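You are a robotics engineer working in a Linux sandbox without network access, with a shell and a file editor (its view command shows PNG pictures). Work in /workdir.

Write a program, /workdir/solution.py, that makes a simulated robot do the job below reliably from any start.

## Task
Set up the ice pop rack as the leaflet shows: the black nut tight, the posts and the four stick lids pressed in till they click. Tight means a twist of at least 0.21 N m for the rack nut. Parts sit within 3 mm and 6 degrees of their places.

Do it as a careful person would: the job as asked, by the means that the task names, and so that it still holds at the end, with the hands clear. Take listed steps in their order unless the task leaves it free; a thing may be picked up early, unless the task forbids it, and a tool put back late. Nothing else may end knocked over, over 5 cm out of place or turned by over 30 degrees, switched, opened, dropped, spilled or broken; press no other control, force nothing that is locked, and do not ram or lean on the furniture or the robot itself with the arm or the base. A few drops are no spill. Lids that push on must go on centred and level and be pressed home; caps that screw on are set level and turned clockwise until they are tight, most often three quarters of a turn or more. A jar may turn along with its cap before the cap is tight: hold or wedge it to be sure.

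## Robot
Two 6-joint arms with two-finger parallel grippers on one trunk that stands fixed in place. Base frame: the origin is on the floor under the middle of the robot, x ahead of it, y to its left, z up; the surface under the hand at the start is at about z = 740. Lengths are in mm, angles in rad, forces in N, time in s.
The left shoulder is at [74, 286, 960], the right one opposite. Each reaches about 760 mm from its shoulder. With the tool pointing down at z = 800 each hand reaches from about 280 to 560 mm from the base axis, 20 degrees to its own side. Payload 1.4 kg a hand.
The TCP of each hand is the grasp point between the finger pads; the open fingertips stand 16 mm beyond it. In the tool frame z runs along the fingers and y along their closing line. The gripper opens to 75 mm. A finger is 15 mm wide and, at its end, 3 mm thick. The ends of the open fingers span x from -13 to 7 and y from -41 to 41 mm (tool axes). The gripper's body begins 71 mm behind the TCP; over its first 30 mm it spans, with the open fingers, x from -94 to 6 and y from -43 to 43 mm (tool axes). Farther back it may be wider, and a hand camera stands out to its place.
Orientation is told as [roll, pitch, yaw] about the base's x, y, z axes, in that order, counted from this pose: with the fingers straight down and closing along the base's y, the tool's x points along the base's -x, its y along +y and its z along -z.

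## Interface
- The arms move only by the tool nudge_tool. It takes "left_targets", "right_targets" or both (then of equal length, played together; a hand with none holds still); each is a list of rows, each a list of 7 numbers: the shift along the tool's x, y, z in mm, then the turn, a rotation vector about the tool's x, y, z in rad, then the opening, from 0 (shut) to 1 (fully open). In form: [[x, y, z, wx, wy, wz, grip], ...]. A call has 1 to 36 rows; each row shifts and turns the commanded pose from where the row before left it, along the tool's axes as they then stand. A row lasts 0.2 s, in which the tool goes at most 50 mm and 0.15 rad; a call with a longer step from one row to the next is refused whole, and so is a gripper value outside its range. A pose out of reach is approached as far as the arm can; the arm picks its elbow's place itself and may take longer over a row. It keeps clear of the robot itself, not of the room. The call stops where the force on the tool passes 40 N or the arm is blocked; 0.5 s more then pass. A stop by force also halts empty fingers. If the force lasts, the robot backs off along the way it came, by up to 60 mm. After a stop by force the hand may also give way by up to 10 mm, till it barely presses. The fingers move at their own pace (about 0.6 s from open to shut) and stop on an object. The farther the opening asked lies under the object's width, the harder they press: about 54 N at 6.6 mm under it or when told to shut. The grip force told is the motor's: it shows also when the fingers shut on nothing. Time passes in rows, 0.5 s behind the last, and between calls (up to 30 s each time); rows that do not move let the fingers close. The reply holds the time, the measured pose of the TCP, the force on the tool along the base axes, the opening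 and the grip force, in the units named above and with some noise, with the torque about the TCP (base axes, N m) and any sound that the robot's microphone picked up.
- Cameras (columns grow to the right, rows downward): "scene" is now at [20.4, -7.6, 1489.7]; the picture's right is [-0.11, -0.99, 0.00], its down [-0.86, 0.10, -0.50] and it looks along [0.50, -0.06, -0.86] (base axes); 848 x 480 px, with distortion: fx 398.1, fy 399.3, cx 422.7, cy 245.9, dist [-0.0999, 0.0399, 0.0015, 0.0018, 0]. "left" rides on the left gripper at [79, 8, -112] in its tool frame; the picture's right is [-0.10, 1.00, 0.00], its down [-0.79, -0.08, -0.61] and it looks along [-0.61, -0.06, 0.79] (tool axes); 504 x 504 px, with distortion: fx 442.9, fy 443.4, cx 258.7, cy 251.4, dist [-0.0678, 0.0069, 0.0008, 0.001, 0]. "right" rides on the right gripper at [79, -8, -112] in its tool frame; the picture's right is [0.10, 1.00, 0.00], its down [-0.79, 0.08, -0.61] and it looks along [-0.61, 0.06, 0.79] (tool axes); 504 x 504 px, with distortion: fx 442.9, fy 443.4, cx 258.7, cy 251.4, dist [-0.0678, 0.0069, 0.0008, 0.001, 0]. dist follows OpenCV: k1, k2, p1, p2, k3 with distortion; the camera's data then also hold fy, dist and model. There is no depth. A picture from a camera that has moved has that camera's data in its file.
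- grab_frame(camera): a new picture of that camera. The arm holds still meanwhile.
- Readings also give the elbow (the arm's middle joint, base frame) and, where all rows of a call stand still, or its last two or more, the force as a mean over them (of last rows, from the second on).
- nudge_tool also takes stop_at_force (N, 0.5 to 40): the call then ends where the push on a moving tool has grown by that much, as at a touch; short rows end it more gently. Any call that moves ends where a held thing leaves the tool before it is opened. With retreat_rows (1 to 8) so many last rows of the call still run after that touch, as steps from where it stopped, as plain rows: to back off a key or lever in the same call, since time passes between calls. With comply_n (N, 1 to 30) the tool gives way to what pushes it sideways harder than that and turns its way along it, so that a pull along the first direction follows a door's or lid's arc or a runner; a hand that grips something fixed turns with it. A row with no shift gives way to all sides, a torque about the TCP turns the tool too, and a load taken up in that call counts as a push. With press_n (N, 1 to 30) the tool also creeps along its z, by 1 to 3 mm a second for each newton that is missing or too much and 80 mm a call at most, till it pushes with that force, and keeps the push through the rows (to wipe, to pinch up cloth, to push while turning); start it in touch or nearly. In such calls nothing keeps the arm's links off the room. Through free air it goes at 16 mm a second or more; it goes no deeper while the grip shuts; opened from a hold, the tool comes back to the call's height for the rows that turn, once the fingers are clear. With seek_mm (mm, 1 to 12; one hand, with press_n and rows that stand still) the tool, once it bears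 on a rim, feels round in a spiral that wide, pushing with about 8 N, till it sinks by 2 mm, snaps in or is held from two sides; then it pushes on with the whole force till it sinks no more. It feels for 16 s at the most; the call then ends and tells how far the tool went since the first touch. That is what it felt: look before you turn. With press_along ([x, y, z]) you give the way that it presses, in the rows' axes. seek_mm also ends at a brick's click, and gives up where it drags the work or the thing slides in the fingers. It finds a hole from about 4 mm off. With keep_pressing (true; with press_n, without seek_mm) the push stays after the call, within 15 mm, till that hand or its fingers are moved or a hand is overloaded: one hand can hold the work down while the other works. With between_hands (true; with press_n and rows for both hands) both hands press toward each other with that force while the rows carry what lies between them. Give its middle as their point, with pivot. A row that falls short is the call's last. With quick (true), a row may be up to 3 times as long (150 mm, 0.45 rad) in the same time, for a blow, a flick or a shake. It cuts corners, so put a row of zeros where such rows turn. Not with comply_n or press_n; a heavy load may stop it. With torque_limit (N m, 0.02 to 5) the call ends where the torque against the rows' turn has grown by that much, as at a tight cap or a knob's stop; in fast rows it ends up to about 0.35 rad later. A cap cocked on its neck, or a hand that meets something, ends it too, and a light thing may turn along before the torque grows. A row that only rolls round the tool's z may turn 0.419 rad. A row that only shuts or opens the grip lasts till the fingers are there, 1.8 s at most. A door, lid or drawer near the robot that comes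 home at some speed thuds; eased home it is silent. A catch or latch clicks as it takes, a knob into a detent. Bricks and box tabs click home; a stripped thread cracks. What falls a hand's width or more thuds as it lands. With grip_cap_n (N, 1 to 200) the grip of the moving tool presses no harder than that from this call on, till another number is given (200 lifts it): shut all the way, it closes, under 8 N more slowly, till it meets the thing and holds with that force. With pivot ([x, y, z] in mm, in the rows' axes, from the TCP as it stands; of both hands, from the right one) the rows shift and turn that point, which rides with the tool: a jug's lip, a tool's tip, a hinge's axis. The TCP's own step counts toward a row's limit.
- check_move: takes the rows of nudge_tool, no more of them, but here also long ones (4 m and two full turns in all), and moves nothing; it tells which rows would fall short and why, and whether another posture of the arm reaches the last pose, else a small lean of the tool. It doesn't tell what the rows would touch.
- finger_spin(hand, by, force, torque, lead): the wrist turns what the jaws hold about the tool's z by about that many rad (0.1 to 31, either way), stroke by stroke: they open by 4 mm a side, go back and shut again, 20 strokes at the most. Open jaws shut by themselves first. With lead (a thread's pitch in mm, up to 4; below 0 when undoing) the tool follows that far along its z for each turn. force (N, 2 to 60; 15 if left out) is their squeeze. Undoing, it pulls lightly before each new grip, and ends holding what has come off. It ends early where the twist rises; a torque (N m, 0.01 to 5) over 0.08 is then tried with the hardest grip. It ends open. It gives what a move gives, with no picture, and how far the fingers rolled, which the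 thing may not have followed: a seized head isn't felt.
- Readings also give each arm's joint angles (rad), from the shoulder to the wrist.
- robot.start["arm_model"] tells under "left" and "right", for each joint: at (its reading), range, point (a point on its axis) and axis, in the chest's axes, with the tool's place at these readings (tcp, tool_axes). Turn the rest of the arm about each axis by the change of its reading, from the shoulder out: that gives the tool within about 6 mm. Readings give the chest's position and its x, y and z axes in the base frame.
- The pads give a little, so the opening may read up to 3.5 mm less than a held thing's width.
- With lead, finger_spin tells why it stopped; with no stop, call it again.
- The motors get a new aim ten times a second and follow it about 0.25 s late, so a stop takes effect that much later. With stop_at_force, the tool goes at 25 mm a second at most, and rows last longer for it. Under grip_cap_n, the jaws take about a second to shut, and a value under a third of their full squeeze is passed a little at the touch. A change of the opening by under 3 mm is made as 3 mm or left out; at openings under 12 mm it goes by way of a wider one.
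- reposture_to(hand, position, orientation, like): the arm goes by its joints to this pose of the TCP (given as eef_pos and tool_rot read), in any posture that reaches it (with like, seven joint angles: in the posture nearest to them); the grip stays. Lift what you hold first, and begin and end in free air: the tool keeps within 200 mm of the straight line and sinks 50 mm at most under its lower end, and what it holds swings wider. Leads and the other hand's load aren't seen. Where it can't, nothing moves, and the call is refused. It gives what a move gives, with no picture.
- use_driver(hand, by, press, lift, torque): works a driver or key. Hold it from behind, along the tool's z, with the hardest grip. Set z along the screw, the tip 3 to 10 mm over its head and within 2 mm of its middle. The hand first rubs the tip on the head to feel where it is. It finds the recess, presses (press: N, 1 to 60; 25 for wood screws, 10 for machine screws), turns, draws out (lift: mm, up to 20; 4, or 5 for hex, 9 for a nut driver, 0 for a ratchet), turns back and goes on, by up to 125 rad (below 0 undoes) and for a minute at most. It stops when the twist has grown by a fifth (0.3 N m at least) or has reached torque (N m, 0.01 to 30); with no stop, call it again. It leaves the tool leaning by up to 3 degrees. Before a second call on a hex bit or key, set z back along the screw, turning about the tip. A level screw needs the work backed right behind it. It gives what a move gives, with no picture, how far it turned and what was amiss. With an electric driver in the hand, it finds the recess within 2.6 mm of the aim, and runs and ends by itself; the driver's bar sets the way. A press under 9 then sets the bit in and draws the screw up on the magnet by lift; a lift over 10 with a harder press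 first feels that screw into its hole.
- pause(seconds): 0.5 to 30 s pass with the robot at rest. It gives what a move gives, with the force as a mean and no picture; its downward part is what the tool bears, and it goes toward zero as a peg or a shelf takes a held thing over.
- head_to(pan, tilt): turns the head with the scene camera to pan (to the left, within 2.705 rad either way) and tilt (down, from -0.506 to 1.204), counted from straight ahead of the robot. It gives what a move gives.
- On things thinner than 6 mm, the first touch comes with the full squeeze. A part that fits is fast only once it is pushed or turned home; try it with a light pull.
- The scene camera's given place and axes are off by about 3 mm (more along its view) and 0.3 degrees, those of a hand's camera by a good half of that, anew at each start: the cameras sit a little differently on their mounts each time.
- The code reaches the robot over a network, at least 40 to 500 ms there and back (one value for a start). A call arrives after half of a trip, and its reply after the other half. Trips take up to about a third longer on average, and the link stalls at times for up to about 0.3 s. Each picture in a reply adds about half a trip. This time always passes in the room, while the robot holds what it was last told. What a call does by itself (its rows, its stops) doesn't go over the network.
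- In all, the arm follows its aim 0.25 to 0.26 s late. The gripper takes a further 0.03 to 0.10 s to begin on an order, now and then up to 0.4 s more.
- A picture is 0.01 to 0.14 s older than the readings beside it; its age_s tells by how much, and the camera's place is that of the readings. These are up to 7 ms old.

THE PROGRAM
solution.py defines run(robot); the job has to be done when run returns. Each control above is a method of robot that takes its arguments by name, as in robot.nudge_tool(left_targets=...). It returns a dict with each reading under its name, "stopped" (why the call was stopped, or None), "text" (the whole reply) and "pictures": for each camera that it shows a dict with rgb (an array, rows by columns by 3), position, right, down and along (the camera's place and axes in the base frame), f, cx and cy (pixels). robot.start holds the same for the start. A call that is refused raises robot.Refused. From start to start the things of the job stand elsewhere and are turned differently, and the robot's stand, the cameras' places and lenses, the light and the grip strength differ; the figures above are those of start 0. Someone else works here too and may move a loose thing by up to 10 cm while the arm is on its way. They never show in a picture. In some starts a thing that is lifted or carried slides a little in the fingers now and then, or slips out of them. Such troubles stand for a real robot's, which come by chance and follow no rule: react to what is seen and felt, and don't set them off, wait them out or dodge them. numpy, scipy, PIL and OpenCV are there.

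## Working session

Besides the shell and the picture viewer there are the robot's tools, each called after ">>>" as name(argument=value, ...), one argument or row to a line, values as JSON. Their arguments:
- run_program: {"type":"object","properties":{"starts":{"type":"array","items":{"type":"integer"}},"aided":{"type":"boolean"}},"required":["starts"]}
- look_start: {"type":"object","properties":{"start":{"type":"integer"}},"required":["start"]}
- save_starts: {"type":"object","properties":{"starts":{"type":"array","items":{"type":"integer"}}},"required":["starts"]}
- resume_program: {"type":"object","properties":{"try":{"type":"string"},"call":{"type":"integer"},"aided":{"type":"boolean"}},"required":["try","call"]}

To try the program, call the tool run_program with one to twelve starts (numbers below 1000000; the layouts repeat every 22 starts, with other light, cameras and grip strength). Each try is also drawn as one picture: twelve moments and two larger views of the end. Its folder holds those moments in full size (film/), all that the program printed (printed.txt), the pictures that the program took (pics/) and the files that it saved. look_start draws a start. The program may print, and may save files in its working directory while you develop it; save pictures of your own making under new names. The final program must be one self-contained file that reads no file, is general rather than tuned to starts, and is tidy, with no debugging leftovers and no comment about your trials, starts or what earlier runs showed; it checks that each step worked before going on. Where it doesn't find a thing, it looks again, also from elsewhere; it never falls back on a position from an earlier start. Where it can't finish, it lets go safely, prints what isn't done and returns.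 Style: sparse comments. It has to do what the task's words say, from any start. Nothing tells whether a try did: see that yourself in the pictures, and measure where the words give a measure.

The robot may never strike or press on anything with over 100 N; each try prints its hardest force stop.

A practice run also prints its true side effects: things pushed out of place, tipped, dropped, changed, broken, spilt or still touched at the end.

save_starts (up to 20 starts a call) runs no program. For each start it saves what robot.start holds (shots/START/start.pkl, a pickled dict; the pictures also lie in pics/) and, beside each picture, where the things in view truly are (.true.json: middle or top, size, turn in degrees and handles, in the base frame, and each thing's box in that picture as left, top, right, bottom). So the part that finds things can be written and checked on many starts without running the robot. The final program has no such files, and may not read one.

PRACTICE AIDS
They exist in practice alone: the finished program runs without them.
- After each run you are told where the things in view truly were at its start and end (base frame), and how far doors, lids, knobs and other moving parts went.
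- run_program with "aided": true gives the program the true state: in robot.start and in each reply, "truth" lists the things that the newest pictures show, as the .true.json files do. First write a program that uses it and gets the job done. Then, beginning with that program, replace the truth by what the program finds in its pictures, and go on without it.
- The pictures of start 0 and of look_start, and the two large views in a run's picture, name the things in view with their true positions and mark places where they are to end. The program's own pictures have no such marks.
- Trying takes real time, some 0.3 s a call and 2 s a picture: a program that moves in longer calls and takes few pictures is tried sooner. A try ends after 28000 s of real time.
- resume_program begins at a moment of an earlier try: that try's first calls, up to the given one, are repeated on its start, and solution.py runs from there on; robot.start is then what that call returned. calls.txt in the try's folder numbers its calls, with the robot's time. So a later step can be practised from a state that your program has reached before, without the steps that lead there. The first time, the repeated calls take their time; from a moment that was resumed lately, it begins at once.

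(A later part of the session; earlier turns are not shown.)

View /workdir/runs/002_start1/pics/000_scene.png

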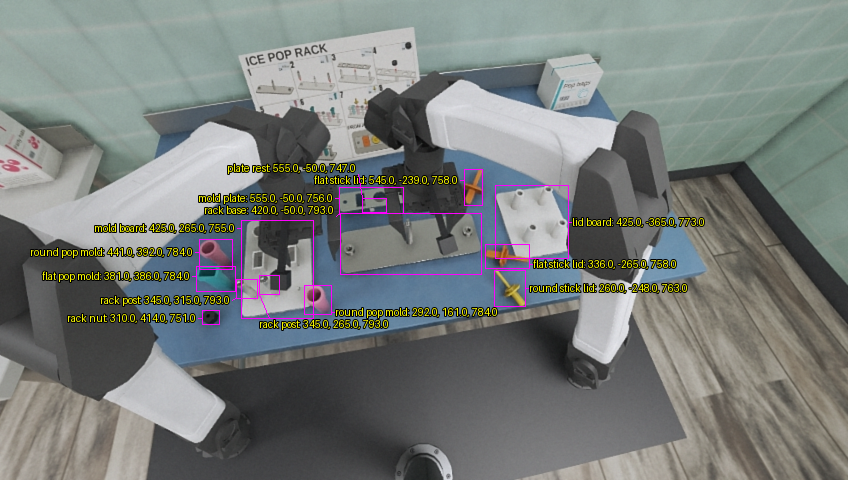

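```bash
cd /workdir; python3 -c "
import json,pickle
for s in range(20):
    T={}
    for c in ['scene','left','right']:
        for t in json.load(open(f'shots/{s}/pics/000_{c}.true.json'))['things']:
            T[(t['name'],tuple(t['centre']))]=t
    print('--- start',s)
    for k in sorted(T):
        t=T[k]; print('  ',t['name'],t['centre'],'yaw',t['yaw'],'tilt',t['tilt'],t['foot_top_z'], {a:b for a,b in t.items() if a not in ('name','centre','yaw','tilt','foot_top_z','box','size')})
"
```

```text
--- start 0
   flat pop mold [623.0, 93.0, 784.0] yaw -115.0 tilt 0 [740.0, 828.0] {}
   flat stick lid [268.0, -371.0, 758.0] yaw 10.0 tilt 107 [729.0, 788.0] {}
   flat stick lid [403.0, -340.0, 766.0] yaw 90.0 tilt 115 [728.0, 803.0] {}
   lid board [425.0, -415.0, 773.0] yaw -90.0 tilt 0 [740.0, 806.0] {}
   mold board [425.0, 215.0, 755.0] yaw -90.0 tilt 0 [740.0, 770.0] {}
   mold plate [564.0, -135.0, 756.0] yaw -105.0 tilt 0 [754.0, 759.0] {}
   plate rest [564.0, -135.0, 747.0] yaw -105.0 tilt 0 [740.0, 754.0] {}
   rack base [420.0, -100.0, 793.0] yaw -90.0 tilt 0 [740.0, 846.0] {}
   rack nut [300.0, -69.0, 751.0] yaw -73.0 tilt 0 [740.0, 762.0] {}
   rack post [345.0, 215.0, 793.0] yaw -90.0 tilt 0 [749.0, 837.0] {}
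   rack post [345.0, 265.0, 793.0] yaw -90.0 tilt 0 [749.0, 837.0] {}
   round pop mold [316.0, 114.0, 784.0] yaw -27.0 tilt 0 [740.0, 828.0] {}
   round pop mold [506.0, 364.0, 784.0] yaw -160.0 tilt 0 [740.0, 828.0] {}
   round stick lid [514.0, -555.0, 763.0] yaw -112.0 tilt 110 [726.0, 800.0] {}
--- start 1
   flat pop mold [381.0, 386.0, 784.0] yaw 171.0 tilt 0 [740.0, 828.0] {}
   flat pop mold [623.0, 214.0, 784.0] yaw -77.0 tilt 0 [740.0, 828.0] {}
   flat stick lid [336.0, -265.0, 758.0] yaw 61.0 tilt 107 [729.0, 788.0] {}
   flat stick lid [545.0, -239.0, 758.0] yaw 146.0 tilt 107 [729.0, 788.0] {}
   lid board [425.0, -365.0, 773.0] yaw -90.0 tilt 0 [740.0, 806.0] {}
   mold board [425.0, 265.0, 755.0] yaw -90.0 tilt 0 [740.0, 770.0] {}
   mold plate [555.0, -50.0, 756.0] yaw -90.0 tilt 0 [754.0, 759.0] {}
   plate rest [555.0, -50.0, 747.0] yaw -90.0 tilt 0 [740.0, 754.0] {}
   rack base [420.0, -50.0, 793.0] yaw -90.0 tilt 0 [740.0, 846.0] {}
   rack nut [310.0, 414.0, 751.0] yaw 39.0 tilt 0 [740.0, 762.0] {}
   rack post [345.0, 265.0, 793.0] yaw -90.0 tilt 0 [749.0, 837.0] {}
   rack post [345.0, 315.0, 793.0] yaw -90.0 tilt 0 [749.0, 837.0] {}
   round pop mold [292.0, 161.0, 784.0] yaw -115.0 tilt 0 [740.0, 828.0] {}
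   round pop mold [441.0, 392.0, 784.0] yaw 92.0 tilt 0 [740.0, 828.0] {}
   round stick lid [260.0, -248.0, 763.0] yaw -77.0 tilt 110 [718.0, 808.0] {}
--- start 2
   flat pop mold [450.0, 154.0, 784.0] yaw -160.0 tilt 0 [740.0, 828.0] {}
   flat pop mold [548.0, 411.0, 784.0] yaw -99.0 tilt 0 [740.0, 828.0] {}
   flat stick lid [448.0, -286.0, 758.0] yaw 161.0 tilt 107 [729.0, 788.0] {}
   flat stick lid [577.0, -471.0, 758.0] yaw 27.0 tilt 107 [729.0, 788.0] {}
   lid board [491.0, -375.0, 773.0] yaw -80.0 tilt 0 [740.0, 806.0] {}
   mold board [425.0, 265.0, 755.0] yaw -90.0 tilt 0 [740.0, 770.0] {}
   mold plate [559.0, -5.0, 756.0] yaw -94.0 tilt 0 [754.0, 759.0] {}
   plate rest [559.0, -5.0, 747.0] yaw -94.0 tilt 0 [740.0, 754.0] {}
   rack base [420.0, -50.0, 793.0] yaw -90.0 tilt 0 [740.0, 846.0] {}
   rack nut [420.0, 396.0, 751.0] yaw 149.0 tilt 0 [740.0, 762.0] {}
   rack post [345.0, 265.0, 793.0] yaw -90.0 tilt 0 [749.0, 837.0] {}
   rack post [345.0, 315.0, 793.0] yaw -90.0 tilt 0 [749.0, 837.0] {}
   round pop mold [293.0, 175.0, 784.0] yaw 78.0 tilt 0 [740.0, 828.0] {}
   round pop mold [299.0, 16.0, 784.0] yaw -139.0 tilt 0 [740.0, 828.0] {}
   round stick lid [400.0, -489.0, 762.0] yaw -180.0 tilt 110 [721.0, 803.0] {}
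   round stick lid [631.0, -383.0, 757.0] yaw 14.0 tilt 73 [718.0, 797.0] {}
--- start 3
   flat pop mold [256.0, -96.0, 784.0] yaw -115.0 tilt 0 [740.0, 828.0] {}
   flat pop mold [493.0, 371.0, 792.0] yaw -103.0 tilt 0 [748.0, 836.0] {}
   flat stick lid [270.0, -172.0, 758.0] yaw 178.0 tilt 107 [729.0, 788.0] {}
   flat stick lid [298.0, -486.0, 758.0] yaw -170.0 tilt 107 [729.0, 788.0] {}
   lid board [375.0, -365.0, 773.0] yaw -90.0 tilt 0 [740.0, 806.0] {}
   mold board [395.0, 313.0, 755.0] yaw -94.0 tilt 0 [740.0, 770.0] {}
   mold plate [477.0, -75.0, 756.0] yaw -89.0 tilt 0 [754.0, 759.0] {}
   plate rest [477.0, -75.0, 747.0] yaw -89.0 tilt 0 [740.0, 754.0] {}
   rack base [370.0, -50.0, 793.0] yaw -90.0 tilt 0 [740.0, 846.0] {}
   rack nut [231.0, 273.0, 751.0] yaw 13.0 tilt 0 [740.0, 762.0] {}
   rack post [315.0, 319.0, 793.0] yaw -94.0 tilt 0 [749.0, 837.0] {}
   rack post [318.0, 369.0, 793.0] yaw -94.0 tilt 0 [749.0, 837.0] {}
   round pop mold [269.0, 128.0, 784.0] yaw 107.0 tilt 0 [740.0, 828.0] {}
   round pop mold [452.0, 160.0, 784.0] yaw -85.0 tilt 0 [740.0, 828.0] {}
   round stick lid [389.0, -271.0, 761.0] yaw -140.0 tilt 98 [729.0, 794.0] {}
   round stick lid [567.0, -304.0, 763.0] yaw -55.0 tilt 110 [719.0, 807.0] {}
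--- start 4
   flat pop mold [330.0, -7.0, 784.0] yaw -96.0 tilt 0 [740.0, 828.0] {}
   flat pop mold [536.0, 312.0, 792.0] yaw -151.0 tilt 0 [748.0, 836.0] {}
   flat stick lid [570.0, -9.0, 760.0] yaw -180.0 tilt 99 [735.0, 785.0] {}
   flat stick lid [649.0, -65.0, 758.0] yaw -30.0 tilt 107 [729.0, 788.0] {}
   lid board [475.0, -265.0, 773.0] yaw -90.0 tilt 0 [740.0, 806.0] {}
   mold board [416.0, 329.0, 755.0] yaw -88.0 tilt 0 [740.0, 770.0] {}
   mold plate [605.0, 50.0, 756.0] yaw -90.0 tilt 0 [754.0, 759.0] {}
   plate rest [605.0, 50.0, 747.0] yaw -90.0 tilt 0 [740.0, 754.0] {}
   rack base [470.0, 50.0, 793.0] yaw -90.0 tilt 0 [740.0, 846.0] {}
   rack nut [350.0, 152.0, 751.0] yaw -133.0 tilt 0 [740.0, 762.0] {}
   rack post [335.0, 377.0, 793.0] yaw -88.0 tilt 0 [749.0, 837.0] {}
   rack post [337.0, 327.0, 793.0] yaw -88.0 tilt 0 [749.0, 837.0] {}
   round pop mold [422.0, 499.0, 784.0] yaw 75.0 tilt 0 [740.0, 828.0] {}
   round pop mold [574.0, 463.0, 784.0] yaw 26.0 tilt 0 [740.0, 828.0] {}
   round stick lid [320.0, -110.0, 762.0] yaw 96.0 tilt 110 [721.0, 803.0] {}
   round stick lid [613.0, -261.0, 763.0] yaw 165.0 tilt 110 [723.0, 803.0] {}
--- start 5
   flat pop mold [379.0, 408.0, 784.0] yaw 83.0 tilt 0 [740.0, 828.0] {}
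   flat pop mold [430.0, 111.0, 752.0] yaw 64.0 tilt 85 [733.0, 771.0] {}
   flat stick lid [348.0, -143.0, 759.0] yaw 165.0 tilt 114 [723.0, 794.0] {}
   flat stick lid [486.0, -480.0, 758.0] yaw -177.0 tilt 107 [729.0, 788.0] {}
   lid board [510.0, -345.0, 773.0] yaw -122.0 tilt 0 [740.0, 806.0] {}
   mold plate [675.0, -36.0, 756.0] yaw -90.0 tilt 0 [754.0, 759.0] {}
   rack base [520.0, -50.0, 793.0] yaw -90.0 tilt 0 [740.0, 846.0] {}
   rack nut [420.0, 166.0, 751.0] yaw -18.0 tilt 0 [740.0, 762.0] {}
   rack post [523.0, 248.0, 793.0] yaw -93.0 tilt 0 [749.0, 837.0] {}
   rack post [526.0, 297.0, 793.0] yaw -93.0 tilt 0 [749.0, 837.0] {}
   round pop mold [475.0, 427.0, 784.0] yaw 140.0 tilt 0 [740.0, 828.0] {}
   round pop mold [723.0, 301.0, 792.0] yaw -76.0 tilt 0 [748.0, 836.0] {}
   round stick lid [402.0, -102.0, 763.0] yaw -83.0 tilt 110 [726.0, 800.0] {}
   round stick lid [459.0, -296.0, 770.0] yaw -37.0 tilt 100 [741.0, 800.0] {}
--- start 6
   flat pop mold [384.0, 160.0, 759.0] yaw 99.0 tilt 82 [738.0, 779.0] {}
   flat pop mold [555.0, 234.0, 784.0] yaw -103.0 tilt 0 [740.0, 828.0] {}
   flat stick lid [296.0, -375.0, 758.0] yaw -82.0 tilt 107 [729.0, 788.0] {}
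   flat stick lid [555.0, -265.0, 758.0] yaw 158.0 tilt 107 [729.0, 788.0] {}
   ice pop rack leaflet [755.0, 34.0, 873.0] yaw -93.0 tilt 0 [740.0, 1005.0] {}
   lid board [417.0, -331.0, 773.0] yaw -89.0 tilt 0 [740.0, 806.0] {}
   mold board [385.0, 297.0, 755.0] yaw -88.0 tilt 0 [740.0, 770.0] {}
   mold plate [539.0, -13.0, 756.0] yaw -89.0 tilt 0 [754.0, 759.0] {}
   plate rest [539.0, -13.0, 747.0] yaw -89.0 tilt 0 [740.0, 754.0] {}
   rack base [420.0, 0.0, 793.0] yaw -90.0 tilt 0 [740.0, 846.0] {}
   rack post [303.0, 343.0, 793.0] yaw -88.0 tilt 0 [749.0, 837.0] {}
   rack post [305.0, 293.0, 793.0] yaw -88.0 tilt 0 [749.0, 837.0] {}
   round pop mold [277.0, 20.0, 784.0] yaw 93.0 tilt 0 [740.0, 828.0] {}
   round pop mold [368.0, 371.0, 792.0] yaw 2.0 tilt 0 [748.0, 836.0] {}
   round stick lid [343.0, -224.0, 762.0] yaw 77.0 tilt 110 [721.0, 803.0] {}
   round stick lid [570.0, -206.0, 762.0] yaw -13.0 tilt 110 [721.0, 803.0] {}
--- start 7
   flat pop mold [462.0, 161.0, 784.0] yaw 173.0 tilt 0 [740.0, 828.0] {}
   flat pop mold [630.0, 97.0, 784.0] yaw -84.0 tilt 0 [740.0, 828.0] {}
   flat stick lid [506.0, -195.0, 759.0] yaw -157.0 tilt 80 [731.0, 787.0] {}
   flat stick lid [612.0, -179.0, 758.0] yaw 116.0 tilt 107 [729.0, 788.0] {}
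   lid board [494.0, -368.0, 773.0] yaw -94.0 tilt 0 [740.0, 806.0] {}
   mold board [467.0, 300.0, 755.0] yaw -105.0 tilt 0 [740.0, 770.0] {}
   mold plate [555.0, -50.0, 756.0] yaw -90.0 tilt 0 [754.0, 759.0] {}
   plate rest [555.0, -50.0, 747.0] yaw -90.0 tilt 0 [740.0, 754.0] {}
   rack base [420.0, -50.0, 793.0] yaw -90.0 tilt 0 [740.0, 846.0] {}
   rack nut [265.0, 109.0, 751.0] yaw -74.0 tilt 0 [740.0, 762.0] {}
   rack post [390.0, 321.0, 793.0] yaw -105.0 tilt 0 [749.0, 837.0] {}
   rack post [403.0, 370.0, 793.0] yaw -105.0 tilt 0 [749.0, 837.0] {}
   round pop mold [271.0, 235.0, 784.0] yaw -179.0 tilt 0 [740.0, 828.0] {}
   round pop mold [282.0, 25.0, 784.0] yaw 28.0 tilt 0 [740.0, 828.0] {}
   round stick lid [244.0, -234.0, 763.0] yaw -173.0 tilt 110 [718.0, 807.0] {}
   round stick lid [337.0, -390.0, 763.0] yaw 173.0 tilt 110 [719.0, 807.0] {}
--- start 8
   flat pop mold [497.0, 159.0, 784.0] yaw -15.0 tilt 0 [740.0, 828.0] {}
   flat pop mold [505.0, 374.0, 792.0] yaw 120.0 tilt 0 [748.0, 836.0] {}
   flat stick lid [327.0, -462.0, 758.0] yaw 161.0 tilt 107 [729.0, 788.0] {}
   flat stick lid [346.0, -318.0, 758.0] yaw 46.0 tilt 107 [729.0, 788.0] {}
   lid board [466.0, -407.0, 773.0] yaw -94.0 tilt 0 [740.0, 806.0] {}
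   mold board [504.0, 294.0, 755.0] yaw -81.0 tilt 0 [740.0, 770.0] {}
   mold plate [617.0, -3.0, 756.0] yaw -92.0 tilt 0 [754.0, 759.0] {}
   plate rest [617.0, -3.0, 747.0] yaw -92.0 tilt 0 [740.0, 754.0] {}
   rack base [470.0, -50.0, 793.0] yaw -90.0 tilt 0 [740.0, 846.0] {}
   rack nut [467.0, 229.0, 759.0] yaw -100.0 tilt 0 [748.0, 770.0] {}
   rack post [418.0, 331.0, 793.0] yaw -81.0 tilt 0 [749.0, 837.0] {}
   rack post [425.0, 282.0, 793.0] yaw -81.0 tilt 0 [749.0, 837.0] {}
   round pop mold [323.0, 328.0, 784.0] yaw 43.0 tilt 0 [740.0, 828.0] {}
   round pop mold [364.0, 70.0, 784.0] yaw -153.0 tilt 0 [740.0, 828.0] {}
   round stick lid [618.0, -208.0, 762.0] yaw 135.0 tilt 110 [721.0, 803.0] {}
--- start 9
   flat pop mold [385.0, 306.0, 784.0] yaw 64.0 tilt 0 [740.0, 828.0] {}
   flat pop mold [570.0, 101.0, 784.0] yaw 169.0 tilt 0 [740.0, 828.0] {}
   flat stick lid [259.0, -262.0, 758.0] yaw -172.0 tilt 107 [729.0, 788.0] {}
   flat stick lid [297.0, -439.0, 762.0] yaw 163.0 tilt 109 [725.0, 798.0] {}
   lid board [406.0, -421.0, 773.0] yaw -93.0 tilt 0 [740.0, 806.0] {}
   mold board [375.0, 165.0, 755.0] yaw -90.0 tilt 0 [740.0, 770.0] {}
   mold plate [555.0, -115.0, 756.0] yaw -93.0 tilt 0 [754.0, 759.0] {}
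   plate rest [555.0, -115.0, 747.0] yaw -93.0 tilt 0 [740.0, 754.0] {}
   rack base [370.0, -150.0, 793.0] yaw -90.0 tilt 0 [740.0, 846.0] {}
   rack nut [267.0, 18.0, 751.0] yaw 123.0 tilt 0 [740.0, 762.0] {}
   rack post [295.0, 165.0, 793.0] yaw -90.0 tilt 0 [749.0, 837.0] {}
   rack post [295.0, 215.0, 793.0] yaw -90.0 tilt 0 [749.0, 837.0] {}
   round pop mold [257.0, 293.0, 784.0] yaw -165.0 tilt 0 [740.0, 828.0] {}
   round pop mold [260.0, -105.0, 784.0] yaw -98.0 tilt 0 [740.0, 828.0] {}
   round stick lid [288.0, -623.0, 763.0] yaw -110.0 tilt 110 [725.0, 801.0] {}
   round stick lid [481.0, -284.0, 763.0] yaw 139.0 tilt 110 [719.0, 807.0] {}
--- start 10
   flat pop mold [211.0, 356.0, 784.0] yaw -163.0 tilt 0 [740.0, 828.0] {}
   flat pop mold [455.0, 264.0, 784.0] yaw 85.0 tilt 0 [740.0, 828.0] {}
   flat stick lid [361.0, -363.0, 765.0] yaw 31.0 tilt 100 [741.0, 790.0] {}
   flat stick lid [512.0, -337.0, 758.0] yaw 87.0 tilt 107 [729.0, 788.0] {}
   lid board [370.0, -308.0, 773.0] yaw -87.0 tilt 0 [740.0, 806.0] {}
   mold board [393.0, 413.0, 755.0] yaw -100.0 tilt 0 [740.0, 770.0] {}
   mold plate [501.0, 44.0, 756.0] yaw -92.0 tilt 0 [754.0, 759.0] {}
   plate rest [501.0, 44.0, 747.0] yaw -92.0 tilt 0 [740.0, 754.0] {}
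   rack base [370.0, 50.0, 793.0] yaw -90.0 tilt 0 [740.0, 846.0] {}
   rack nut [227.0, 201.0, 751.0] yaw -89.0 tilt 0 [740.0, 762.0] {}
   rack post [314.0, 427.0, 793.0] yaw -100.0 tilt 0 [749.0, 837.0] {}
   rack post [323.0, 476.0, 793.0] yaw -100.0 tilt 0 [749.0, 837.0] {}
   round pop mold [439.0, 546.0, 757.0] yaw 137.0 tilt 85 [727.0, 787.0] {}
   round pop mold [469.0, 404.0, 792.0] yaw 36.0 tilt 0 [748.0, 836.0] {}
   round stick lid [204.0, -187.0, 763.0] yaw -140.0 tilt 110 [718.0, 807.0] {}
   round stick lid [516.0, -178.0, 762.0] yaw 124.0 tilt 110 [721.0, 803.0] {}
--- start 11
   flat pop mold [352.0, 415.0, 784.0] yaw 159.0 tilt 0 [740.0, 828.0] {}
   flat pop mold [572.0, 278.0, 784.0] yaw 8.0 tilt 0 [740.0, 828.0] {}
   flat stick lid [283.0, -463.0, 758.0] yaw -79.0 tilt 107 [729.0, 788.0] {}
   flat stick lid [419.0, -432.0, 758.0] yaw -162.0 tilt 107 [729.0, 788.0] {}
   lid board [308.0, -347.0, 773.0] yaw -90.0 tilt 0 [740.0, 806.0] {}
   mold board [375.0, 265.0, 755.0] yaw -90.0 tilt 0 [740.0, 770.0] {}
   mold plate [497.0, -43.0, 756.0] yaw -89.0 tilt 0 [754.0, 759.0] {}
   plate rest [497.0, -43.0, 747.0] yaw -89.0 tilt 0 [740.0, 754.0] {}
   rack base [370.0, -50.0, 793.0] yaw -90.0 tilt 0 [740.0, 846.0] {}
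   rack nut [290.0, 425.0, 751.0] yaw 109.0 tilt 0 [740.0, 762.0] {}
   rack post [295.0, 265.0, 793.0] yaw -90.0 tilt 0 [749.0, 837.0] {}
   rack post [295.0, 315.0, 793.0] yaw -90.0 tilt 0 [749.0, 837.0] {}
   round pop mold [213.0, 309.0, 784.0] yaw 86.0 tilt 0 [740.0, 828.0] {}
   round pop mold [540.0, 179.0, 784.0] yaw 159.0 tilt 0 [740.0, 828.0] {}
   round stick lid [334.0, -363.0, 771.0] yaw 16.0 tilt 106 [735.0, 806.0] {}
   round stick lid [493.0, -236.0, 763.0] yaw -116.0 tilt 110 [720.0, 806.0] {}
--- start 12
   flat pop mold [463.0, 304.0, 784.0] yaw 72.0 tilt 0 [740.0, 828.0] {}
   flat pop mold [595.0, 49.0, 784.0] yaw -155.0 tilt 0 [740.0, 828.0] {}
   flat stick lid [256.0, -355.0, 758.0] yaw -141.0 tilt 107 [729.0, 788.0] {}
   flat stick lid [472.0, -630.0, 758.0] yaw -23.0 tilt 107 [729.0, 788.0] {}
   ice pop rack leaflet [756.0, -207.0, 873.0] yaw -91.0 tilt 0 [740.0, 1005.0] {}
   lid board [406.0, -514.0, 773.0] yaw -91.0 tilt 0 [740.0, 806.0] {}
   mold board [425.0, 165.0, 755.0] yaw -90.0 tilt 0 [740.0, 770.0] {}
   mold plate [543.0, -202.0, 756.0] yaw -91.0 tilt 0 [754.0, 759.0] {}
   plate rest [543.0, -202.0, 747.0] yaw -91.0 tilt 0 [740.0, 754.0] {}
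   rack base [420.0, -150.0, 793.0] yaw -90.0 tilt 0 [740.0, 846.0] {}
   rack nut [274.0, -158.0, 751.0] yaw 152.0 tilt 0 [740.0, 762.0] {}
   rack post [345.0, 165.0, 793.0] yaw -90.0 tilt 0 [749.0, 837.0] {}
   rack post [345.0, 215.0, 793.0] yaw -90.0 tilt 0 [749.0, 837.0] {}
   round pop mold [264.0, 86.0, 784.0] yaw -172.0 tilt 0 [740.0, 828.0] {}
   round pop mold [661.0, 157.0, 784.0] yaw -174.0 tilt 0 [740.0, 828.0] {}
   round stick lid [525.0, -436.0, 762.0] yaw -110.0 tilt 110 [721.0, 803.0] {}
--- start 13
   flat pop mold [194.0, 182.0, 752.0] yaw -39.0 tilt 85 [733.0, 771.0] {}
   flat pop mold [256.0, -68.0, 784.0] yaw -43.0 tilt 0 [740.0, 828.0] {}
   flat stick lid [241.0, -325.0, 758.0] yaw -109.0 tilt 107 [729.0, 788.0] {}
   flat stick lid [416.0, -367.0, 757.0] yaw -50.0 tilt 96 [736.0, 778.0] {}
   lid board [375.0, -465.0, 773.0] yaw -90.0 tilt 0 [740.0, 806.0] {}
   mold board [404.0, 145.0, 755.0] yaw -100.0 tilt 0 [740.0, 770.0] {}
   mold plate [494.0, -132.0, 756.0] yaw -84.0 tilt 0 [754.0, 759.0] {}
   plate rest [494.0, -132.0, 747.0] yaw -84.0 tilt 0 [740.0, 754.0] {}
   rack base [370.0, -150.0, 793.0] yaw -90.0 tilt 0 [740.0, 846.0] {}
   rack nut [249.0, 335.0, 751.0] yaw -111.0 tilt 0 [740.0, 762.0] {}
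   rack post [325.0, 158.0, 793.0] yaw -100.0 tilt 0 [749.0, 837.0] {}
   rack post [334.0, 208.0, 793.0] yaw -100.0 tilt 0 [749.0, 837.0] {}
   round pop mold [218.0, 12.0, 784.0] yaw 53.0 tilt 0 [740.0, 828.0] {}
   round pop mold [467.0, 290.0, 784.0] yaw 97.0 tilt 0 [740.0, 828.0] {}
   round stick lid [262.0, -166.0, 763.0] yaw -135.0 tilt 110 [724.0, 802.0] {}
   round stick lid [500.0, -187.0, 772.0] yaw 18.0 tilt 98 [737.0, 807.0] {}
--- start 14
   flat pop mold [218.0, 344.0, 784.0] yaw -63.0 tilt 0 [740.0, 828.0] {}
   flat pop mold [428.0, 352.0, 784.0] yaw 168.0 tilt 0 [740.0, 828.0] {}
   flat stick lid [247.0, -469.0, 758.0] yaw -86.0 tilt 107 [729.0, 788.0] {}
   flat stick lid [437.0, -298.0, 758.0] yaw 67.0 tilt 107 [729.0, 788.0] {}
   lid board [375.0, -415.0, 773.0] yaw -90.0 tilt 0 [740.0, 806.0] {}
   mold board [466.0, 198.0, 755.0] yaw -94.0 tilt 0 [740.0, 770.0] {}
   mold plate [505.0, -100.0, 756.0] yaw -90.0 tilt 0 [754.0, 759.0] {}
   plate rest [505.0, -100.0, 747.0] yaw -90.0 tilt 0 [740.0, 754.0] {}
   rack base [370.0, -100.0, 793.0] yaw -90.0 tilt 0 [740.0, 846.0] {}
   rack nut [470.0, 91.0, 754.0] yaw -1.0 tilt 90 [736.0, 773.0] {}
   rack post [386.0, 204.0, 793.0] yaw -94.0 tilt 0 [749.0, 837.0] {}
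   rack post [390.0, 254.0, 793.0] yaw -94.0 tilt 0 [749.0, 837.0] {}
   round pop mold [249.0, -35.0, 784.0] yaw 164.0 tilt 0 [740.0, 828.0] {}
   round pop mold [266.0, 69.0, 784.0] yaw 137.0 tilt 0 [740.0, 828.0] {}
   round stick lid [243.0, -350.0, 763.0] yaw 118.0 tilt 110 [718.0, 808.0] {}
   round stick lid [511.0, -375.0, 763.0] yaw 101.0 tilt 110 [721.0, 805.0] {}
--- start 15
   flat pop mold [361.0, 247.0, 792.0] yaw 7.0 tilt 0 [748.0, 836.0] {}
   flat pop mold [624.0, 168.0, 784.0] yaw 98.0 tilt 0 [740.0, 828.0] {}
   flat stick lid [338.0, -39.0, 758.0] yaw 99.0 tilt 107 [729.0, 788.0] {}
   flat stick lid [600.0, -249.0, 758.0] yaw -106.0 tilt 107 [729.0, 788.0] {}
   lid board [435.0, -314.0, 773.0] yaw -84.0 tilt 0 [740.0, 806.0] {}
   mold board [475.0, 315.0, 755.0] yaw -90.0 tilt 0 [740.0, 770.0] {}
   mold plate [637.0, -61.0, 756.0] yaw -102.0 tilt 0 [754.0, 759.0] {}
   plate rest [637.0, -61.0, 747.0] yaw -102.0 tilt 0 [740.0, 754.0] {}
   rack base [470.0, 0.0, 793.0] yaw -90.0 tilt 0 [740.0, 846.0] {}
   rack nut [729.0, 386.0, 751.0] yaw 74.0 tilt 0 [740.0, 762.0] {}
   rack post [395.0, 315.0, 793.0] yaw -90.0 tilt 0 [749.0, 837.0] {}
   rack post [395.0, 365.0, 793.0] yaw -90.0 tilt 0 [749.0, 837.0] {}
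   round pop mold [301.0, 313.0, 784.0] yaw 168.0 tilt 0 [740.0, 828.0] {}
   round pop mold [512.0, 387.0, 792.0] yaw 88.0 tilt 0 [748.0, 836.0] {}
   round stick lid [552.0, -376.0, 762.0] yaw -36.0 tilt 110 [721.0, 803.0] {}
--- start 16
   flat pop mold [252.0, 460.0, 784.0] yaw -62.0 tilt 0 [740.0, 828.0] {}
   flat pop mold [297.0, 183.0, 784.0] yaw -124.0 tilt 0 [740.0, 828.0] {}
   flat stick lid [258.0, -225.0, 758.0] yaw -170.0 tilt 109 [727.0, 790.0] {}
   flat stick lid [593.0, -50.0, 758.0] yaw -76.0 tilt 107 [729.0, 788.0] {}
   lid board [561.0, -284.0, 773.0] yaw -104.0 tilt 0 [740.0, 806.0] {}
   mold board [425.0, 365.0, 755.0] yaw -90.0 tilt 0 [740.0, 770.0] {}
   mold plate [527.0, 29.0, 756.0] yaw -88.0 tilt 0 [754.0, 759.0] {}
   plate rest [527.0, 29.0, 747.0] yaw -88.0 tilt 0 [740.0, 754.0] {}
   rack base [420.0, 50.0, 793.0] yaw -90.0 tilt 0 [740.0, 846.0] {}
   rack nut [495.0, 481.0, 751.0] yaw -47.0 tilt 0 [740.0, 762.0] {}
   rack post [345.0, 365.0, 793.0] yaw -90.0 tilt 0 [749.0, 837.0] {}
   rack post [345.0, 415.0, 793.0] yaw -90.0 tilt 0 [749.0, 837.0] {}
   round pop mold [399.0, 476.0, 784.0] yaw 86.0 tilt 0 [740.0, 828.0] {}
   round pop mold [567.0, 242.0, 784.0] yaw -161.0 tilt 0 [740.0, 828.0] {}
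   round stick lid [265.0, -46.0, 763.0] yaw 169.0 tilt 110 [724.0, 802.0] {}
   round stick lid [584.0, -438.0, 762.0] yaw -44.0 tilt 110 [721.0, 803.0] {}
--- start 17
   flat pop mold [248.0, 534.0, 784.0] yaw 120.0 tilt 0 [740.0, 828.0] {}
   flat pop mold [623.0, 243.0, 784.0] yaw 60.0 tilt 0 [740.0, 828.0] {}
   flat stick lid [197.0, 26.0, 758.0] yaw 115.0 tilt 107 [729.0, 788.0] {}
   flat stick lid [216.0, -266.0, 758.0] yaw 137.0 tilt 107 [729.0, 788.0] {}
   lid board [361.0, -265.0, 773.0] yaw -75.0 tilt 0 [740.0, 806.0] {}
   mold board [372.0, 374.0, 755.0] yaw -91.0 tilt 0 [740.0, 770.0] {}
   mold plate [485.0, 59.0, 756.0] yaw -91.0 tilt 0 [754.0, 759.0] {}
   plate rest [485.0, 59.0, 747.0] yaw -91.0 tilt 0 [740.0, 754.0] {}
   rack base [370.0, 50.0, 793.0] yaw -90.0 tilt 0 [740.0, 846.0] {}
   rack nut [225.0, 182.0, 751.0] yaw -31.0 tilt 0 [740.0, 762.0] {}
   rack post [292.0, 376.0, 793.0] yaw -91.0 tilt 0 [749.0, 837.0] {}
   rack post [293.0, 426.0, 793.0] yaw -91.0 tilt 0 [749.0, 837.0] {}
   round pop mold [394.0, 265.0, 784.0] yaw 92.0 tilt 0 [740.0, 828.0] {}
   round pop mold [552.0, 267.0, 784.0] yaw 125.0 tilt 0 [740.0, 828.0] {}
   round stick lid [418.0, -355.0, 757.0] yaw -81.0 tilt 73 [718.0, 797.0] {}
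   round stick lid [553.0, -48.0, 762.0] yaw -172.0 tilt 110 [721.0, 803.0] {}
--- start 18
   flat pop mold [276.0, -68.0, 784.0] yaw -136.0 tilt 0 [740.0, 828.0] {}
   flat pop mold [291.0, 98.0, 784.0] yaw -143.0 tilt 0 [740.0, 828.0] {}
   flat stick lid [258.0, -263.0, 758.0] yaw 35.0 tilt 107 [729.0, 788.0] {}
   flat stick lid [570.0, -315.0, 758.0] yaw 2.0 tilt 107 [729.0, 788.0] {}
   lid board [435.0, -373.0, 773.0] yaw -91.0 tilt 0 [740.0, 806.0] {}
   mold board [425.0, 215.0, 755.0] yaw -90.0 tilt 0 [740.0, 770.0] {}
   mold plate [538.0, -84.0, 756.0] yaw -83.0 tilt 0 [754.0, 759.0] {}
   plate rest [538.0, -84.0, 747.0] yaw -83.0 tilt 0 [740.0, 754.0] {}
   rack base [420.0, -100.0, 793.0] yaw -90.0 tilt 0 [740.0, 846.0] {}
   rack nut [260.0, 196.0, 751.0] yaw -24.0 tilt 0 [740.0, 762.0] {}
   rack post [345.0, 215.0, 793.0] yaw -90.0 tilt 0 [749.0, 837.0] {}
   rack post [345.0, 265.0, 793.0] yaw -90.0 tilt 0 [749.0, 837.0] {}
   round pop mold [381.0, 348.0, 784.0] yaw -121.0 tilt 0 [740.0, 828.0] {}
   round stick lid [253.0, -440.0, 763.0] yaw -127.0 tilt 110 [719.0, 807.0] {}
   round stick lid [632.0, -188.0, 762.0] yaw -67.0 tilt 110 [721.0, 803.0] {}
--- start 19
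   flat pop mold [499.0, 125.0, 756.0] yaw 23.0 tilt 84 [733.0, 779.0] {}
   flat pop mold [618.0, 202.0, 784.0] yaw -60.0 tilt 0 [740.0, 828.0] {}
   flat stick lid [289.0, -442.0, 757.0] yaw -7.0 tilt 96 [736.0, 778.0] {}
   flat stick lid [393.0, -496.0, 758.0] yaw -32.0 tilt 107 [729.0, 788.0] {}
   lid board [435.0, -394.0, 773.0] yaw -103.0 tilt 0 [740.0, 806.0] {}
   mold board [425.0, 265.0, 755.0] yaw -90.0 tilt 0 [740.0, 770.0] {}
   mold plate [568.0, -76.0, 756.0] yaw -90.0 tilt 0 [754.0, 759.0] {}
   plate rest [568.0, -76.0, 747.0] yaw -90.0 tilt 0 [740.0, 754.0] {}
   rack base [420.0, -50.0, 793.0] yaw -90.0 tilt 0 [740.0, 846.0] {}
   rack post [345.0, 265.0, 793.0] yaw -90.0 tilt 0 [749.0, 837.0] {}
   rack post [345.0, 315.0, 793.0] yaw -90.0 tilt 0 [749.0, 837.0] {}
   round pop mold [257.0, 256.0, 784.0] yaw 2.0 tilt 0 [740.0, 828.0] {}
   round pop mold [435.0, 381.0, 784.0] yaw -70.0 tilt 0 [740.0, 828.0] {}
   round stick lid [560.0, -466.0, 762.0] yaw 117.0 tilt 110 [721.0, 803.0] {}
   round stick lid [569.0, -407.0, 762.0] yaw -34.0 tilt 110 [721.0, 803.0] {}
```

```bash
cd /workdir; cat > solution.py <<'EOF'
import numpy as np, cv2
from scipy.spatial.transform import Rotation as Rot
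R0=np.diag([-1.,1,-1])
def rot(rpy): return Rot.from_euler('xyz',rpy).as_matrix()@R0
def run(robot):
    print([m for m in dir(robot) if not m.startswith('_')])
    def show(r):
        print(r['text']); print('keys',list(r.keys()), list(r['pictures'].keys()))
    r=robot.reposture_to(hand='left',position=[250,450,1050],orientation=[0,0,0.6]); show(r)
    r=robot.reposture_to(hand='right',position=[250,-500,1050],orientation=[0,0,-0.6]); show(r)
    r=robot.head_to(pan=0,tilt=1.0); show(r)
    r=robot.grab_frame(camera='scene'); show(r)
    r=robot.head_to(pan=0,tilt=0.7)
    r=robot.grab_frame(camera='scene')
    for y,z in [(-20,980),(-120,980),(-70,900)]:
        try:
            r=robot.reposture_to(hand='right',position=[580,y,z-60],orientation=[0,-0.7,0]); show(r)
            r=robot.grab_frame(camera='right')
        except robot.Refused as e: print('refused',e)
    r=robot.nudge_tool(right_targets=[[0,0,-20,0,0,0,1]]*3); show(r)
    r=robot.check_move(right_targets=[[0,0,-20,0,0,0,1],[-1000,0,-20,0,0,0,1]]); show(r)
EOF
```

```text
(no output)
```

>>> run_program(
  starts=[0],
)

```text
start 0: the program crashed; ended at 0 s after 1 calls; force stops 0; side effects: none; picture: runs/003_start0/film.png
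truly, at the start (base frame, mm): mold plate middle [564.0, -135.0, 756.0], turned -105.0 degrees; round pop mold middle [316.0, 114.0, 784.0], turned -27.0 degrees; round pop mold middle [506.0, 364.0, 784.0], turned -160.0 degrees; flat pop mold middle [623.0, 93.0, 784.0], turned -115.0 degrees; rack post middle [345.0, 265.0, 793.0], turned -90.0 degrees; rack post middle [345.0, 215.0, 793.0], turned -90.0 degrees; rack nut middle [300.0, -69.0, 751.0], turned -73.0 degrees; round stick lid middle [514.0, -555.0, 763.0], turned -112.0 degrees; flat stick lid middle [403.0, -340.0, 766.0], turned 90.0 degrees; flat stick lid middle [268.0, -371.0, 758.0], turned 10.0 degrees; rack base middle [420.0, -100.0, 793.0], turned -90.0 degrees; mold board middle [425.0, 215.0, 755.0], turned -90.0 degrees; plate rest middle [564.0, -135.0, 747.0], turned -105.0 degrees; lid board middle [425.0, -415.0, 773.0], turned -90.0 degrees
truly, at the end (base frame, mm): mold plate middle [564.0, -135.0, 756.0], turned -105.0 degrees; round pop mold middle [316.0, 114.0, 784.0], turned -27.0 degrees; round pop mold middle [506.0, 364.0, 784.0], turned -160.0 degrees; flat pop mold middle [623.0, 93.0, 784.0], turned -115.0 degrees; rack post middle [345.0, 265.0, 793.0], turned -90.0 degrees; rack post middle [345.0, 215.0, 793.0], turned -90.0 degrees; rack nut middle [300.0, -69.0, 751.0], turned -73.0 degrees; round stick lid middle [514.0, -555.0, 763.0], turned -112.0 degrees; flat stick lid middle [403.0, -340.0, 766.0], turned 90.0 degrees; flat stick lid middle [268.0, -371.0, 758.0], turned 10.0 degrees; rack base middle [420.0, -100.0, 793.0], turned -90.0 degrees; mold board middle [425.0, 215.0, 755.0], turned -90.0 degrees; plate rest middle [564.0, -135.0, 747.0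], turned -105.0 degrees; lid board middle [425.0, -415.0, 773.0], turned -90.0 degrees
['Refused', 'start']
Traceback (most recent call last):
  File "solution.py", line 9, in run
    r=robot.reposture_to(hand='left',position=[250,450,1050],orientation=[0,0,0.6]); show(r)
Refused: it found no way there; nothing moved
```

```bash
cd /workdir; mkdir -p dev; cat > dev/kin0.py <<'EOF'
import pickle, numpy as np
from scipy.spatial.transform import Rotation as Rot
np.set_printoptions(precision=3,suppress=True,linewidth=150)
for s in [0,1,2,3]:
  d=pickle.load(open(f'shots/{s}/start.pkl','rb'))
  for h in ['left','right']:
    m=d['arm_model'][h]
    P=np.array(m['point']);A=np.array(m['axis']);q=np.array(m['at'])
    q0=np.array([0,0,0,np.pi/2,np.pi/2,np.pi/2,0])
    R=np.eye(3);t=np.zeros(3);out=[]
    for i in range(7):
        if i==2: continue
        out.append((R@P[i]+t,R@A[i]))
        Ri=Rot.from_rotvec(A[i]/np.linalg.norm(A[i])*(q0[i]-q[i])).as_matrix()
        t=R@(P[i]-Ri@P[i])+t;R=R@Ri
    print(s,h,d['chest position'],d['chest axes'])
    if s<2:
      for o in out: print('  ',o)
    print('  tcp',R@np.array(m['tcp'])+t, (R@np.array(m['tool_axes']).T).ravel())
for s in range(20):
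  d=pickle.load(open(f'shots/{s}/start.pkl','rb'))
  print(s,d['chest position'],d['left_eef_pos'],d['right_eef_pos'],d['head pan, tilt'],d['pictures']['scene']['position'],d['pictures']['scene']['f'],d['pictures']['left']['f'],d['pictures']['right']['f'],d['pictures']['right']['dist'])
EOF
python3 dev/kin0.py
```

```text
0 left [-0.1, -0.1, 960.1] [[1.0, 0.0, 0.0], [0.0, 1.0, 0.0], [0.0, 0.0, 1.0]]
   (array([ 60. , 300. , -40.9]), array([ 0.,  0., -1.]))
   (array([ 80.014, 299.943,   0.   ]), array([0., 1., 0.]))
   (array([ 79.99 , 299.987, 263.982]), array([0., 1., 0.]))
   (array([325.041, 299.979, 323.968]), array([0., 1., 0.]))
   (array([364.552, 300.007, 249.99 ]), array([ 1., -0.,  0.]))
   (array([325.055, 300.018, 214.665]), array([-0.,  0.,  1.]))
  tcp [281.017 299.957  83.71 ] [-1. -0.  0. -0.  1. -0. -0. -0. -1.]
0 right [-0.1, -0.1, 960.1] [[1.0, 0.0, 0.0], [0.0, 1.0, 0.0], [0.0, 0.0, 1.0]]
   (array([  60. , -300. ,  -40.9]), array([0., 0., 1.]))
   (array([  79.99 , -299.949,    0.   ]), array([0., 1., 0.]))
   (array([  79.969, -299.961,  263.973]), array([0., 1., 0.]))
   (array([ 325.007, -300.002,  323.978]), array([0., 1., 0.]))
   (array([ 364.535, -299.992,  249.999]), array([-1.,  0., -0.]))
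   (array([ 324.974, -300.05 ,  214.678]), array([ 0., -0., -1.]))
  tcp [ 280.984 -299.988   83.707] [-1. -0.  0. -0.  1. -0. -0. -0. -1.]
1 left [-0.1, 0.1, 960.0] [[1.0, 0.0, 0.0], [0.0, 1.0, 0.0], [0.0, 0.0, 1.0]]
   (array([ 60. , 300. , -40.9]), array([ 0.,  0., -1.]))
   (array([ 79.982, 300.011,   0.   ]), array([-0.,  1.,  0.]))
   (array([ 80.065, 299.955, 263.973]), array([-0.,  1.,  0.]))
   (array([325.035, 299.95 , 324.045]), array([-0.,  1., -0.]))
   (array([364.472, 299.995, 250.055]), array([1., 0., 0.]))
   (array([324.996, 300.027, 214.744]), array([0., 0., 1.]))
  tcp [280.94  299.951  83.729] [-1. -0. -0.  0.  1. -0.  0. -0. -1.]
1 right [-0.1, 0.1, 960.0] [[1.0, 0.0, 0.0], [0.0, 1.0, 0.0], [0.0, 0.0, 1.0]]
   (array([  60. , -300. ,  -40.9]), array([0., 0., 1.]))
   (array([  79.983, -299.921,    0.   ]), array([-0.,  1.,  0.]))
   (array([  79.972, -299.966,  263.96 ]), array([-0.,  1., -0.]))
   (array([ 325.024, -299.959,  324.026]), array([-0.,  1., -0.]))
   (array([ 364.482, -300.067,  250.022]), array([-1., -0.,  0.]))
   (array([ 325.04 , -299.99 ,  214.726]), array([-0.,  0., -1.]))
  tcp [ 281.027 -300.078   83.763] [-1. -0. -0. -0.  1.  0.  0.  0. -1.]
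2 left [-0.0, -0.1, 959.9] [[1.0, 0.0, 0.0], [0.0, 1.0, 0.0], [0.0, 0.0, 1.0]]
  tcp [280.957 300.053  83.726] [-1.  0. -0.  0.  1.  0.  0.  0. -1.]
2 right [-0.0, -0.1, 959.9] [[1.0, 0.0, 0.0], [0.0, 1.0, 0.0], [0.0, 0.0, 1.0]]
  tcp [ 281.006 -300.039   83.719] [-1.  0. -0.  0.  1.  0.  0.  0. -1.]
3 left [-0.1, 0.1, 960.1] [[1.0, 0.0, 0.0], [0.0, 1.0, 0.0], [0.0, 0.0, 1.0]]
  tcp [280.964 300.016  83.742] [-1. -0. -0. -0.  1.  0.  0.  0. -1.]
3 right [-0.1, 0.1, 960.1] [[1.0, 0.0, 0.0], [0.0, 1.0, 0.0], [0.0, 0.0, 1.0]]
  tcp [ 281.023 -300.002   83.73 ] [-1. -0. -0. -0.  1.  0.  0.  0. -1.]
0 [-0.1, -0.1, 960.1] [271.6, 36.9, 956.7] [290.9, -163.7, 980.5] [-0.113, 1.045] [  20.4   -7.6 1489.7] 398.1 442.9 442.9 [-0.068  0.007  0.001  0.001  0.   ]
1 [-0.1, 0.1, 960.0] [307.3, 132.1, 956.9] [325.0, -79.0, 957.2] [-0.175, 1.086] [  17.2  -11.1 1487.1] 353.3 442.9 442.9 [-0.068  0.007  0.001  0.001  0.   ]
2 [-0.0, -0.1, 959.9] [306.2, 131.8, 957.1] [309.2, -126.4, 956.9] [-0.094, 1.077] [  18.5   -6.  1487.6] 435.8 442.9 442.9 [-0.068  0.007  0.001  0.001  0.   ]
3 [-0.1, 0.1, 960.1] [352.1, 181.3, 956.7] [264.5, -71.9, 995.3] [-0.169, 1.098] [  16.4  -10.7 1486.3] 407.0 442.9 442.9 [-0.068  0.007  0.001  0.001  0.   ]
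4 [-0.1, -0.0, 960.2] [356.7, 169.6, 956.9] [311.5, -121.2, 956.9] [0.29, 1.066] [  16.7   18.6 1488.3] 366.6 442.9 442.9 [-0.068  0.007  0.001  0.001  0.   ]
5 [-0.1, -0.3, 959.9] [242.4, 481.8, 977.8] [259.7, -83.2, 1013.9] [0.01, 1.035] [  21.5    0.7 1490.4] 361.0 442.9 442.9 [-0.068  0.007  0.001  0.001  0.   ]Traceback (most recent call last):
  File "/workdir/dev/kin0.py", line 22, in <module>
    print(s,d['chest position'],d['left_eef_pos'],d['right_eef_pos'],d['head pan, tilt'],d['pictures']['scene']['position'],d['pictures']['scene']['f'],d['pictures']['left']['f'],d['pictures']['right']['f'],d['pictures']['right']['dist'])
                                                                     ~^^^^^^^^^^^^^^^^^^
KeyError: 'head pan, tilt'
```

```bash
cd /workdir; python3 -c "
import pickle,numpy as np
np.set_printoptions(precision=3,suppress=True,linewidth=150)
for s in range(20):
  d=pickle.load(open(f'shots/{s}/start.pkl','rb'))
  print(s,d['chest position'],d['left_eef_pos'],d['right_eef_pos'],d.get('head pan, tilt'),d['pictures']['scene']['position'],d['pictures']['scene']['f'],d['pictures']['scene']['dist'],d['pictures']['left']['f'],d['pictures']['right']['f'])
d=pickle.load(open(f'shots/6/start.pkl','rb'));print(d['text'])
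print([t for t in __import__('json').load(open('shots/6/pics/000_scene.true.json'))['things'] if 'leaflet' in t['name']])
"
python3 - <<'EOF'
import cv2,numpy as np
ims=[cv2.imread(f'/workdir/shots/{s}/pics/000_scene.png') for s in range(20)]
for k in range(0,20,4):
    cv2.imwrite(f'/workdir/dev/m{k}.png',np.vstack([np.hstack(ims[k:k+2]),np.hstack(ims[k+2:k+4])]))
EOF
```

```text
0 [-0.1, -0.1, 960.1] [271.6, 36.9, 956.7] [290.9, -163.7, 980.5] [-0.113, 1.045] [  20.4   -7.6 1489.7] 398.1 [-0.1    0.04   0.002  0.002  0.   ] 442.9 442.9
1 [-0.1, 0.1, 960.0] [307.3, 132.1, 956.9] [325.0, -79.0, 957.2] [-0.175, 1.086] [  17.2  -11.1 1487.1] 353.3 [-0.1    0.04   0.002  0.002  0.   ] 442.9 442.9
2 [-0.0, -0.1, 959.9] [306.2, 131.8, 957.1] [309.2, -126.4, 956.9] [-0.094, 1.077] [  18.5   -6.  1487.6] 435.8 [-0.1    0.04   0.002  0.002  0.   ] 442.9 442.9
3 [-0.1, 0.1, 960.1] [352.1, 181.3, 956.7] [264.5, -71.9, 995.3] [-0.169, 1.098] [  16.4  -10.7 1486.3] 407.0 [-0.1    0.04   0.002  0.002  0.   ] 442.9 442.9
4 [-0.1, -0.0, 960.2] [356.7, 169.6, 956.9] [311.5, -121.2, 956.9] [0.29, 1.066] [  16.7   18.6 1488.3] 366.6 [-0.1    0.04   0.002  0.002  0.   ] 442.9 442.9
5 [-0.1, -0.3, 959.9] [242.4, 481.8, 977.8] [259.7, -83.2, 1013.9] [0.01, 1.035] [  21.5    0.7 1490.4] 361.0 [-0.1    0.04   0.002  0.002  0.   ] 442.9 442.9
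6 [-0.0, -0.0, 960.1] [350.5, 181.2, 957.1] [313.8, -114.6, 957.4] None [-1677.2 -1023.6  1700.4] 598.2 [-0.1    0.04   0.002  0.002  0.   ] 442.9 442.9
7 [0.1, 0.1, 960.0] [316.8, 108.1, 956.9] [305.8, -135.4, 1012.2] [-0.113, 1.126] [  15.    -6.9 1484.5] 364.5 [-0.1    0.04   0.002  0.002  0.   ] 442.9 442.9
8 [0.0, 0.1, 960.1] [295.0, 156.1, 996.2] [316.0, -104.9, 957.6] [-0.168, 1.056] [  19.1  -11.1 1489. ] 328.3 [-0.1    0.04   0.002  0.002  0.   ] 442.9 442.9
9 [0.1, 0.2, 960.1] [268.7, 52.0, 1002.0] [282.0, -178.8, 1013.2] [-0.166, 1.077] [  17.9  -10.7 1487.6] 350.1 [-0.1    0.04   0.002  0.002  0.   ] 442.9 442.9
10 [0.0, -0.0, 960.1] [338.3, 386.4, 956.7] [309.9, -370.4, 955.3] [0.124, 1.201] [   9.5    6.9 1480.2] 314.6 [-0.1    0.04   0.002  0.002  0.   ] 442.9 442.9
11 [0.1, -0.1, 959.9] [347.0, 189.2, 956.9] [274.5, -439.7, 955.7] None [ -683.  -1668.1  1951.5] 598.2 [-0.1    0.04   0.002  0.002  0.   ] 442.9 442.9
12 [-0.1, -0.2, 960.0] [320.3, 97.0, 957.0] [353.5, -173.0, 957.3] [-0.07, 1.065] [  19.4   -4.6 1488.4] 399.3 [-0.1    0.04   0.002  0.002  0.   ] 442.9 442.9
13 [0.0, -0.1, 960.1] [267.5, 53.7, 957.1] [286.2, -171.7, 1016.8] [-0.236, 1.175] [  10.3  -13.5 1481.7] 351.8 [-0.1    0.04   0.002  0.002  0.   ] 442.9 442.9
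14 [0.1, 0.2, 960.0] [259.6, 85.2, 1008.5] [305.4, -136.9, 957.0] [-0.103, 1.112] [  16.    -6.4 1485.5] 369.4 [-0.1    0.04   0.002  0.002  0.   ] 442.9 442.9
15 [-0.0, -0.0, 959.9] [250.3, 469.7, 1015.4] [318.1, -101.3, 957.0] None [-1680.7  -593.3  1847.5] 598.2 [-0.1    0.04   0.002  0.002  0.   ] 442.9 442.9
16 [-0.1, 0.1, 959.9] [283.1, 176.7, 1025.3] [324.6, -81.0, 956.9] [0.246, 1.108] [  14.7   15.2 1485.7] 343.4 [-0.1    0.04   0.002  0.002  0.   ] 442.9 442.9
17 [-0.0, -0.0, 960.1] [303.7, 354.6, 956.7] [312.5, -357.4, 954.6] [0.34, 1.124] [  12.    20.5 1484.7] 368.6 [-0.1    0.04   0.002  0.002  0.   ] 442.9 442.9
18 [-0.1, -0.1, 959.9] [271.5, 32.1, 956.8] [299.2, -258.1, 989.9] [-0.323, 1.11] [  13.3  -19.9 1485.1] 336.4 [-0.1    0.04   0.002  0.002  0.   ] 442.9 442.9
19 [0.1, -0.1, 959.8] [297.7, 151.4, 1023.6] [321.9, -529.7, 956.7] None [-3264.2 -1378.   1850.4] 598.2 [-0.1    0.04   0.002  0.002  0.   ] 442.9 442.9
time: 0.0
left_eef_pos: [350.5, 181.2, 957.1]
left_tool_rot: [-0.005, 0.0, -0.004]
left_ft_force: [0.3, 0.6, 0.7]
left_torque: [0.0, 0.02, -0.01]
left_grip_width: 75.0
left_grasp_force: 0.0
left_joint angles: [0.34, 0.319, 0.0, 1.546, 1.276, 1.566, 0.337]
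left_elbow: [157.1, 266.0, 1211.0]
right_eef_pos: [313.8, -114.6, 957.4]
right_tool_rot: [0.006, -0.002, 0.0]
right_ft_force: [0.4, -0.2, 0.5]
right_torque: [-0.01, -0.01, -0.01]
right_grip_width: 75.0
right_grasp_force: 0.1
right_joint angles: [0.555, 0.3, 0.0, 1.569, 1.269, 1.567, 0.555]
right_elbow: [143.2, -247.8, 1211.9]
chest position: [-0.0, -0.0, 960.1]
chest axes: [[1.0, 0.0, 0.0], [0.0, 1.0, 0.0], [0.0, 0.0, 1.0]]
[{'name': 'ice pop rack leaflet', 'centre': [755.0, 34.0, 873.0], 'size': [420.0, 193.0, 265.0], 'yaw': -93.0, 'tilt': 0, 'foot_top_z': [740.0, 1005.0], 'box': [411, 187, 509, 264]}]
```

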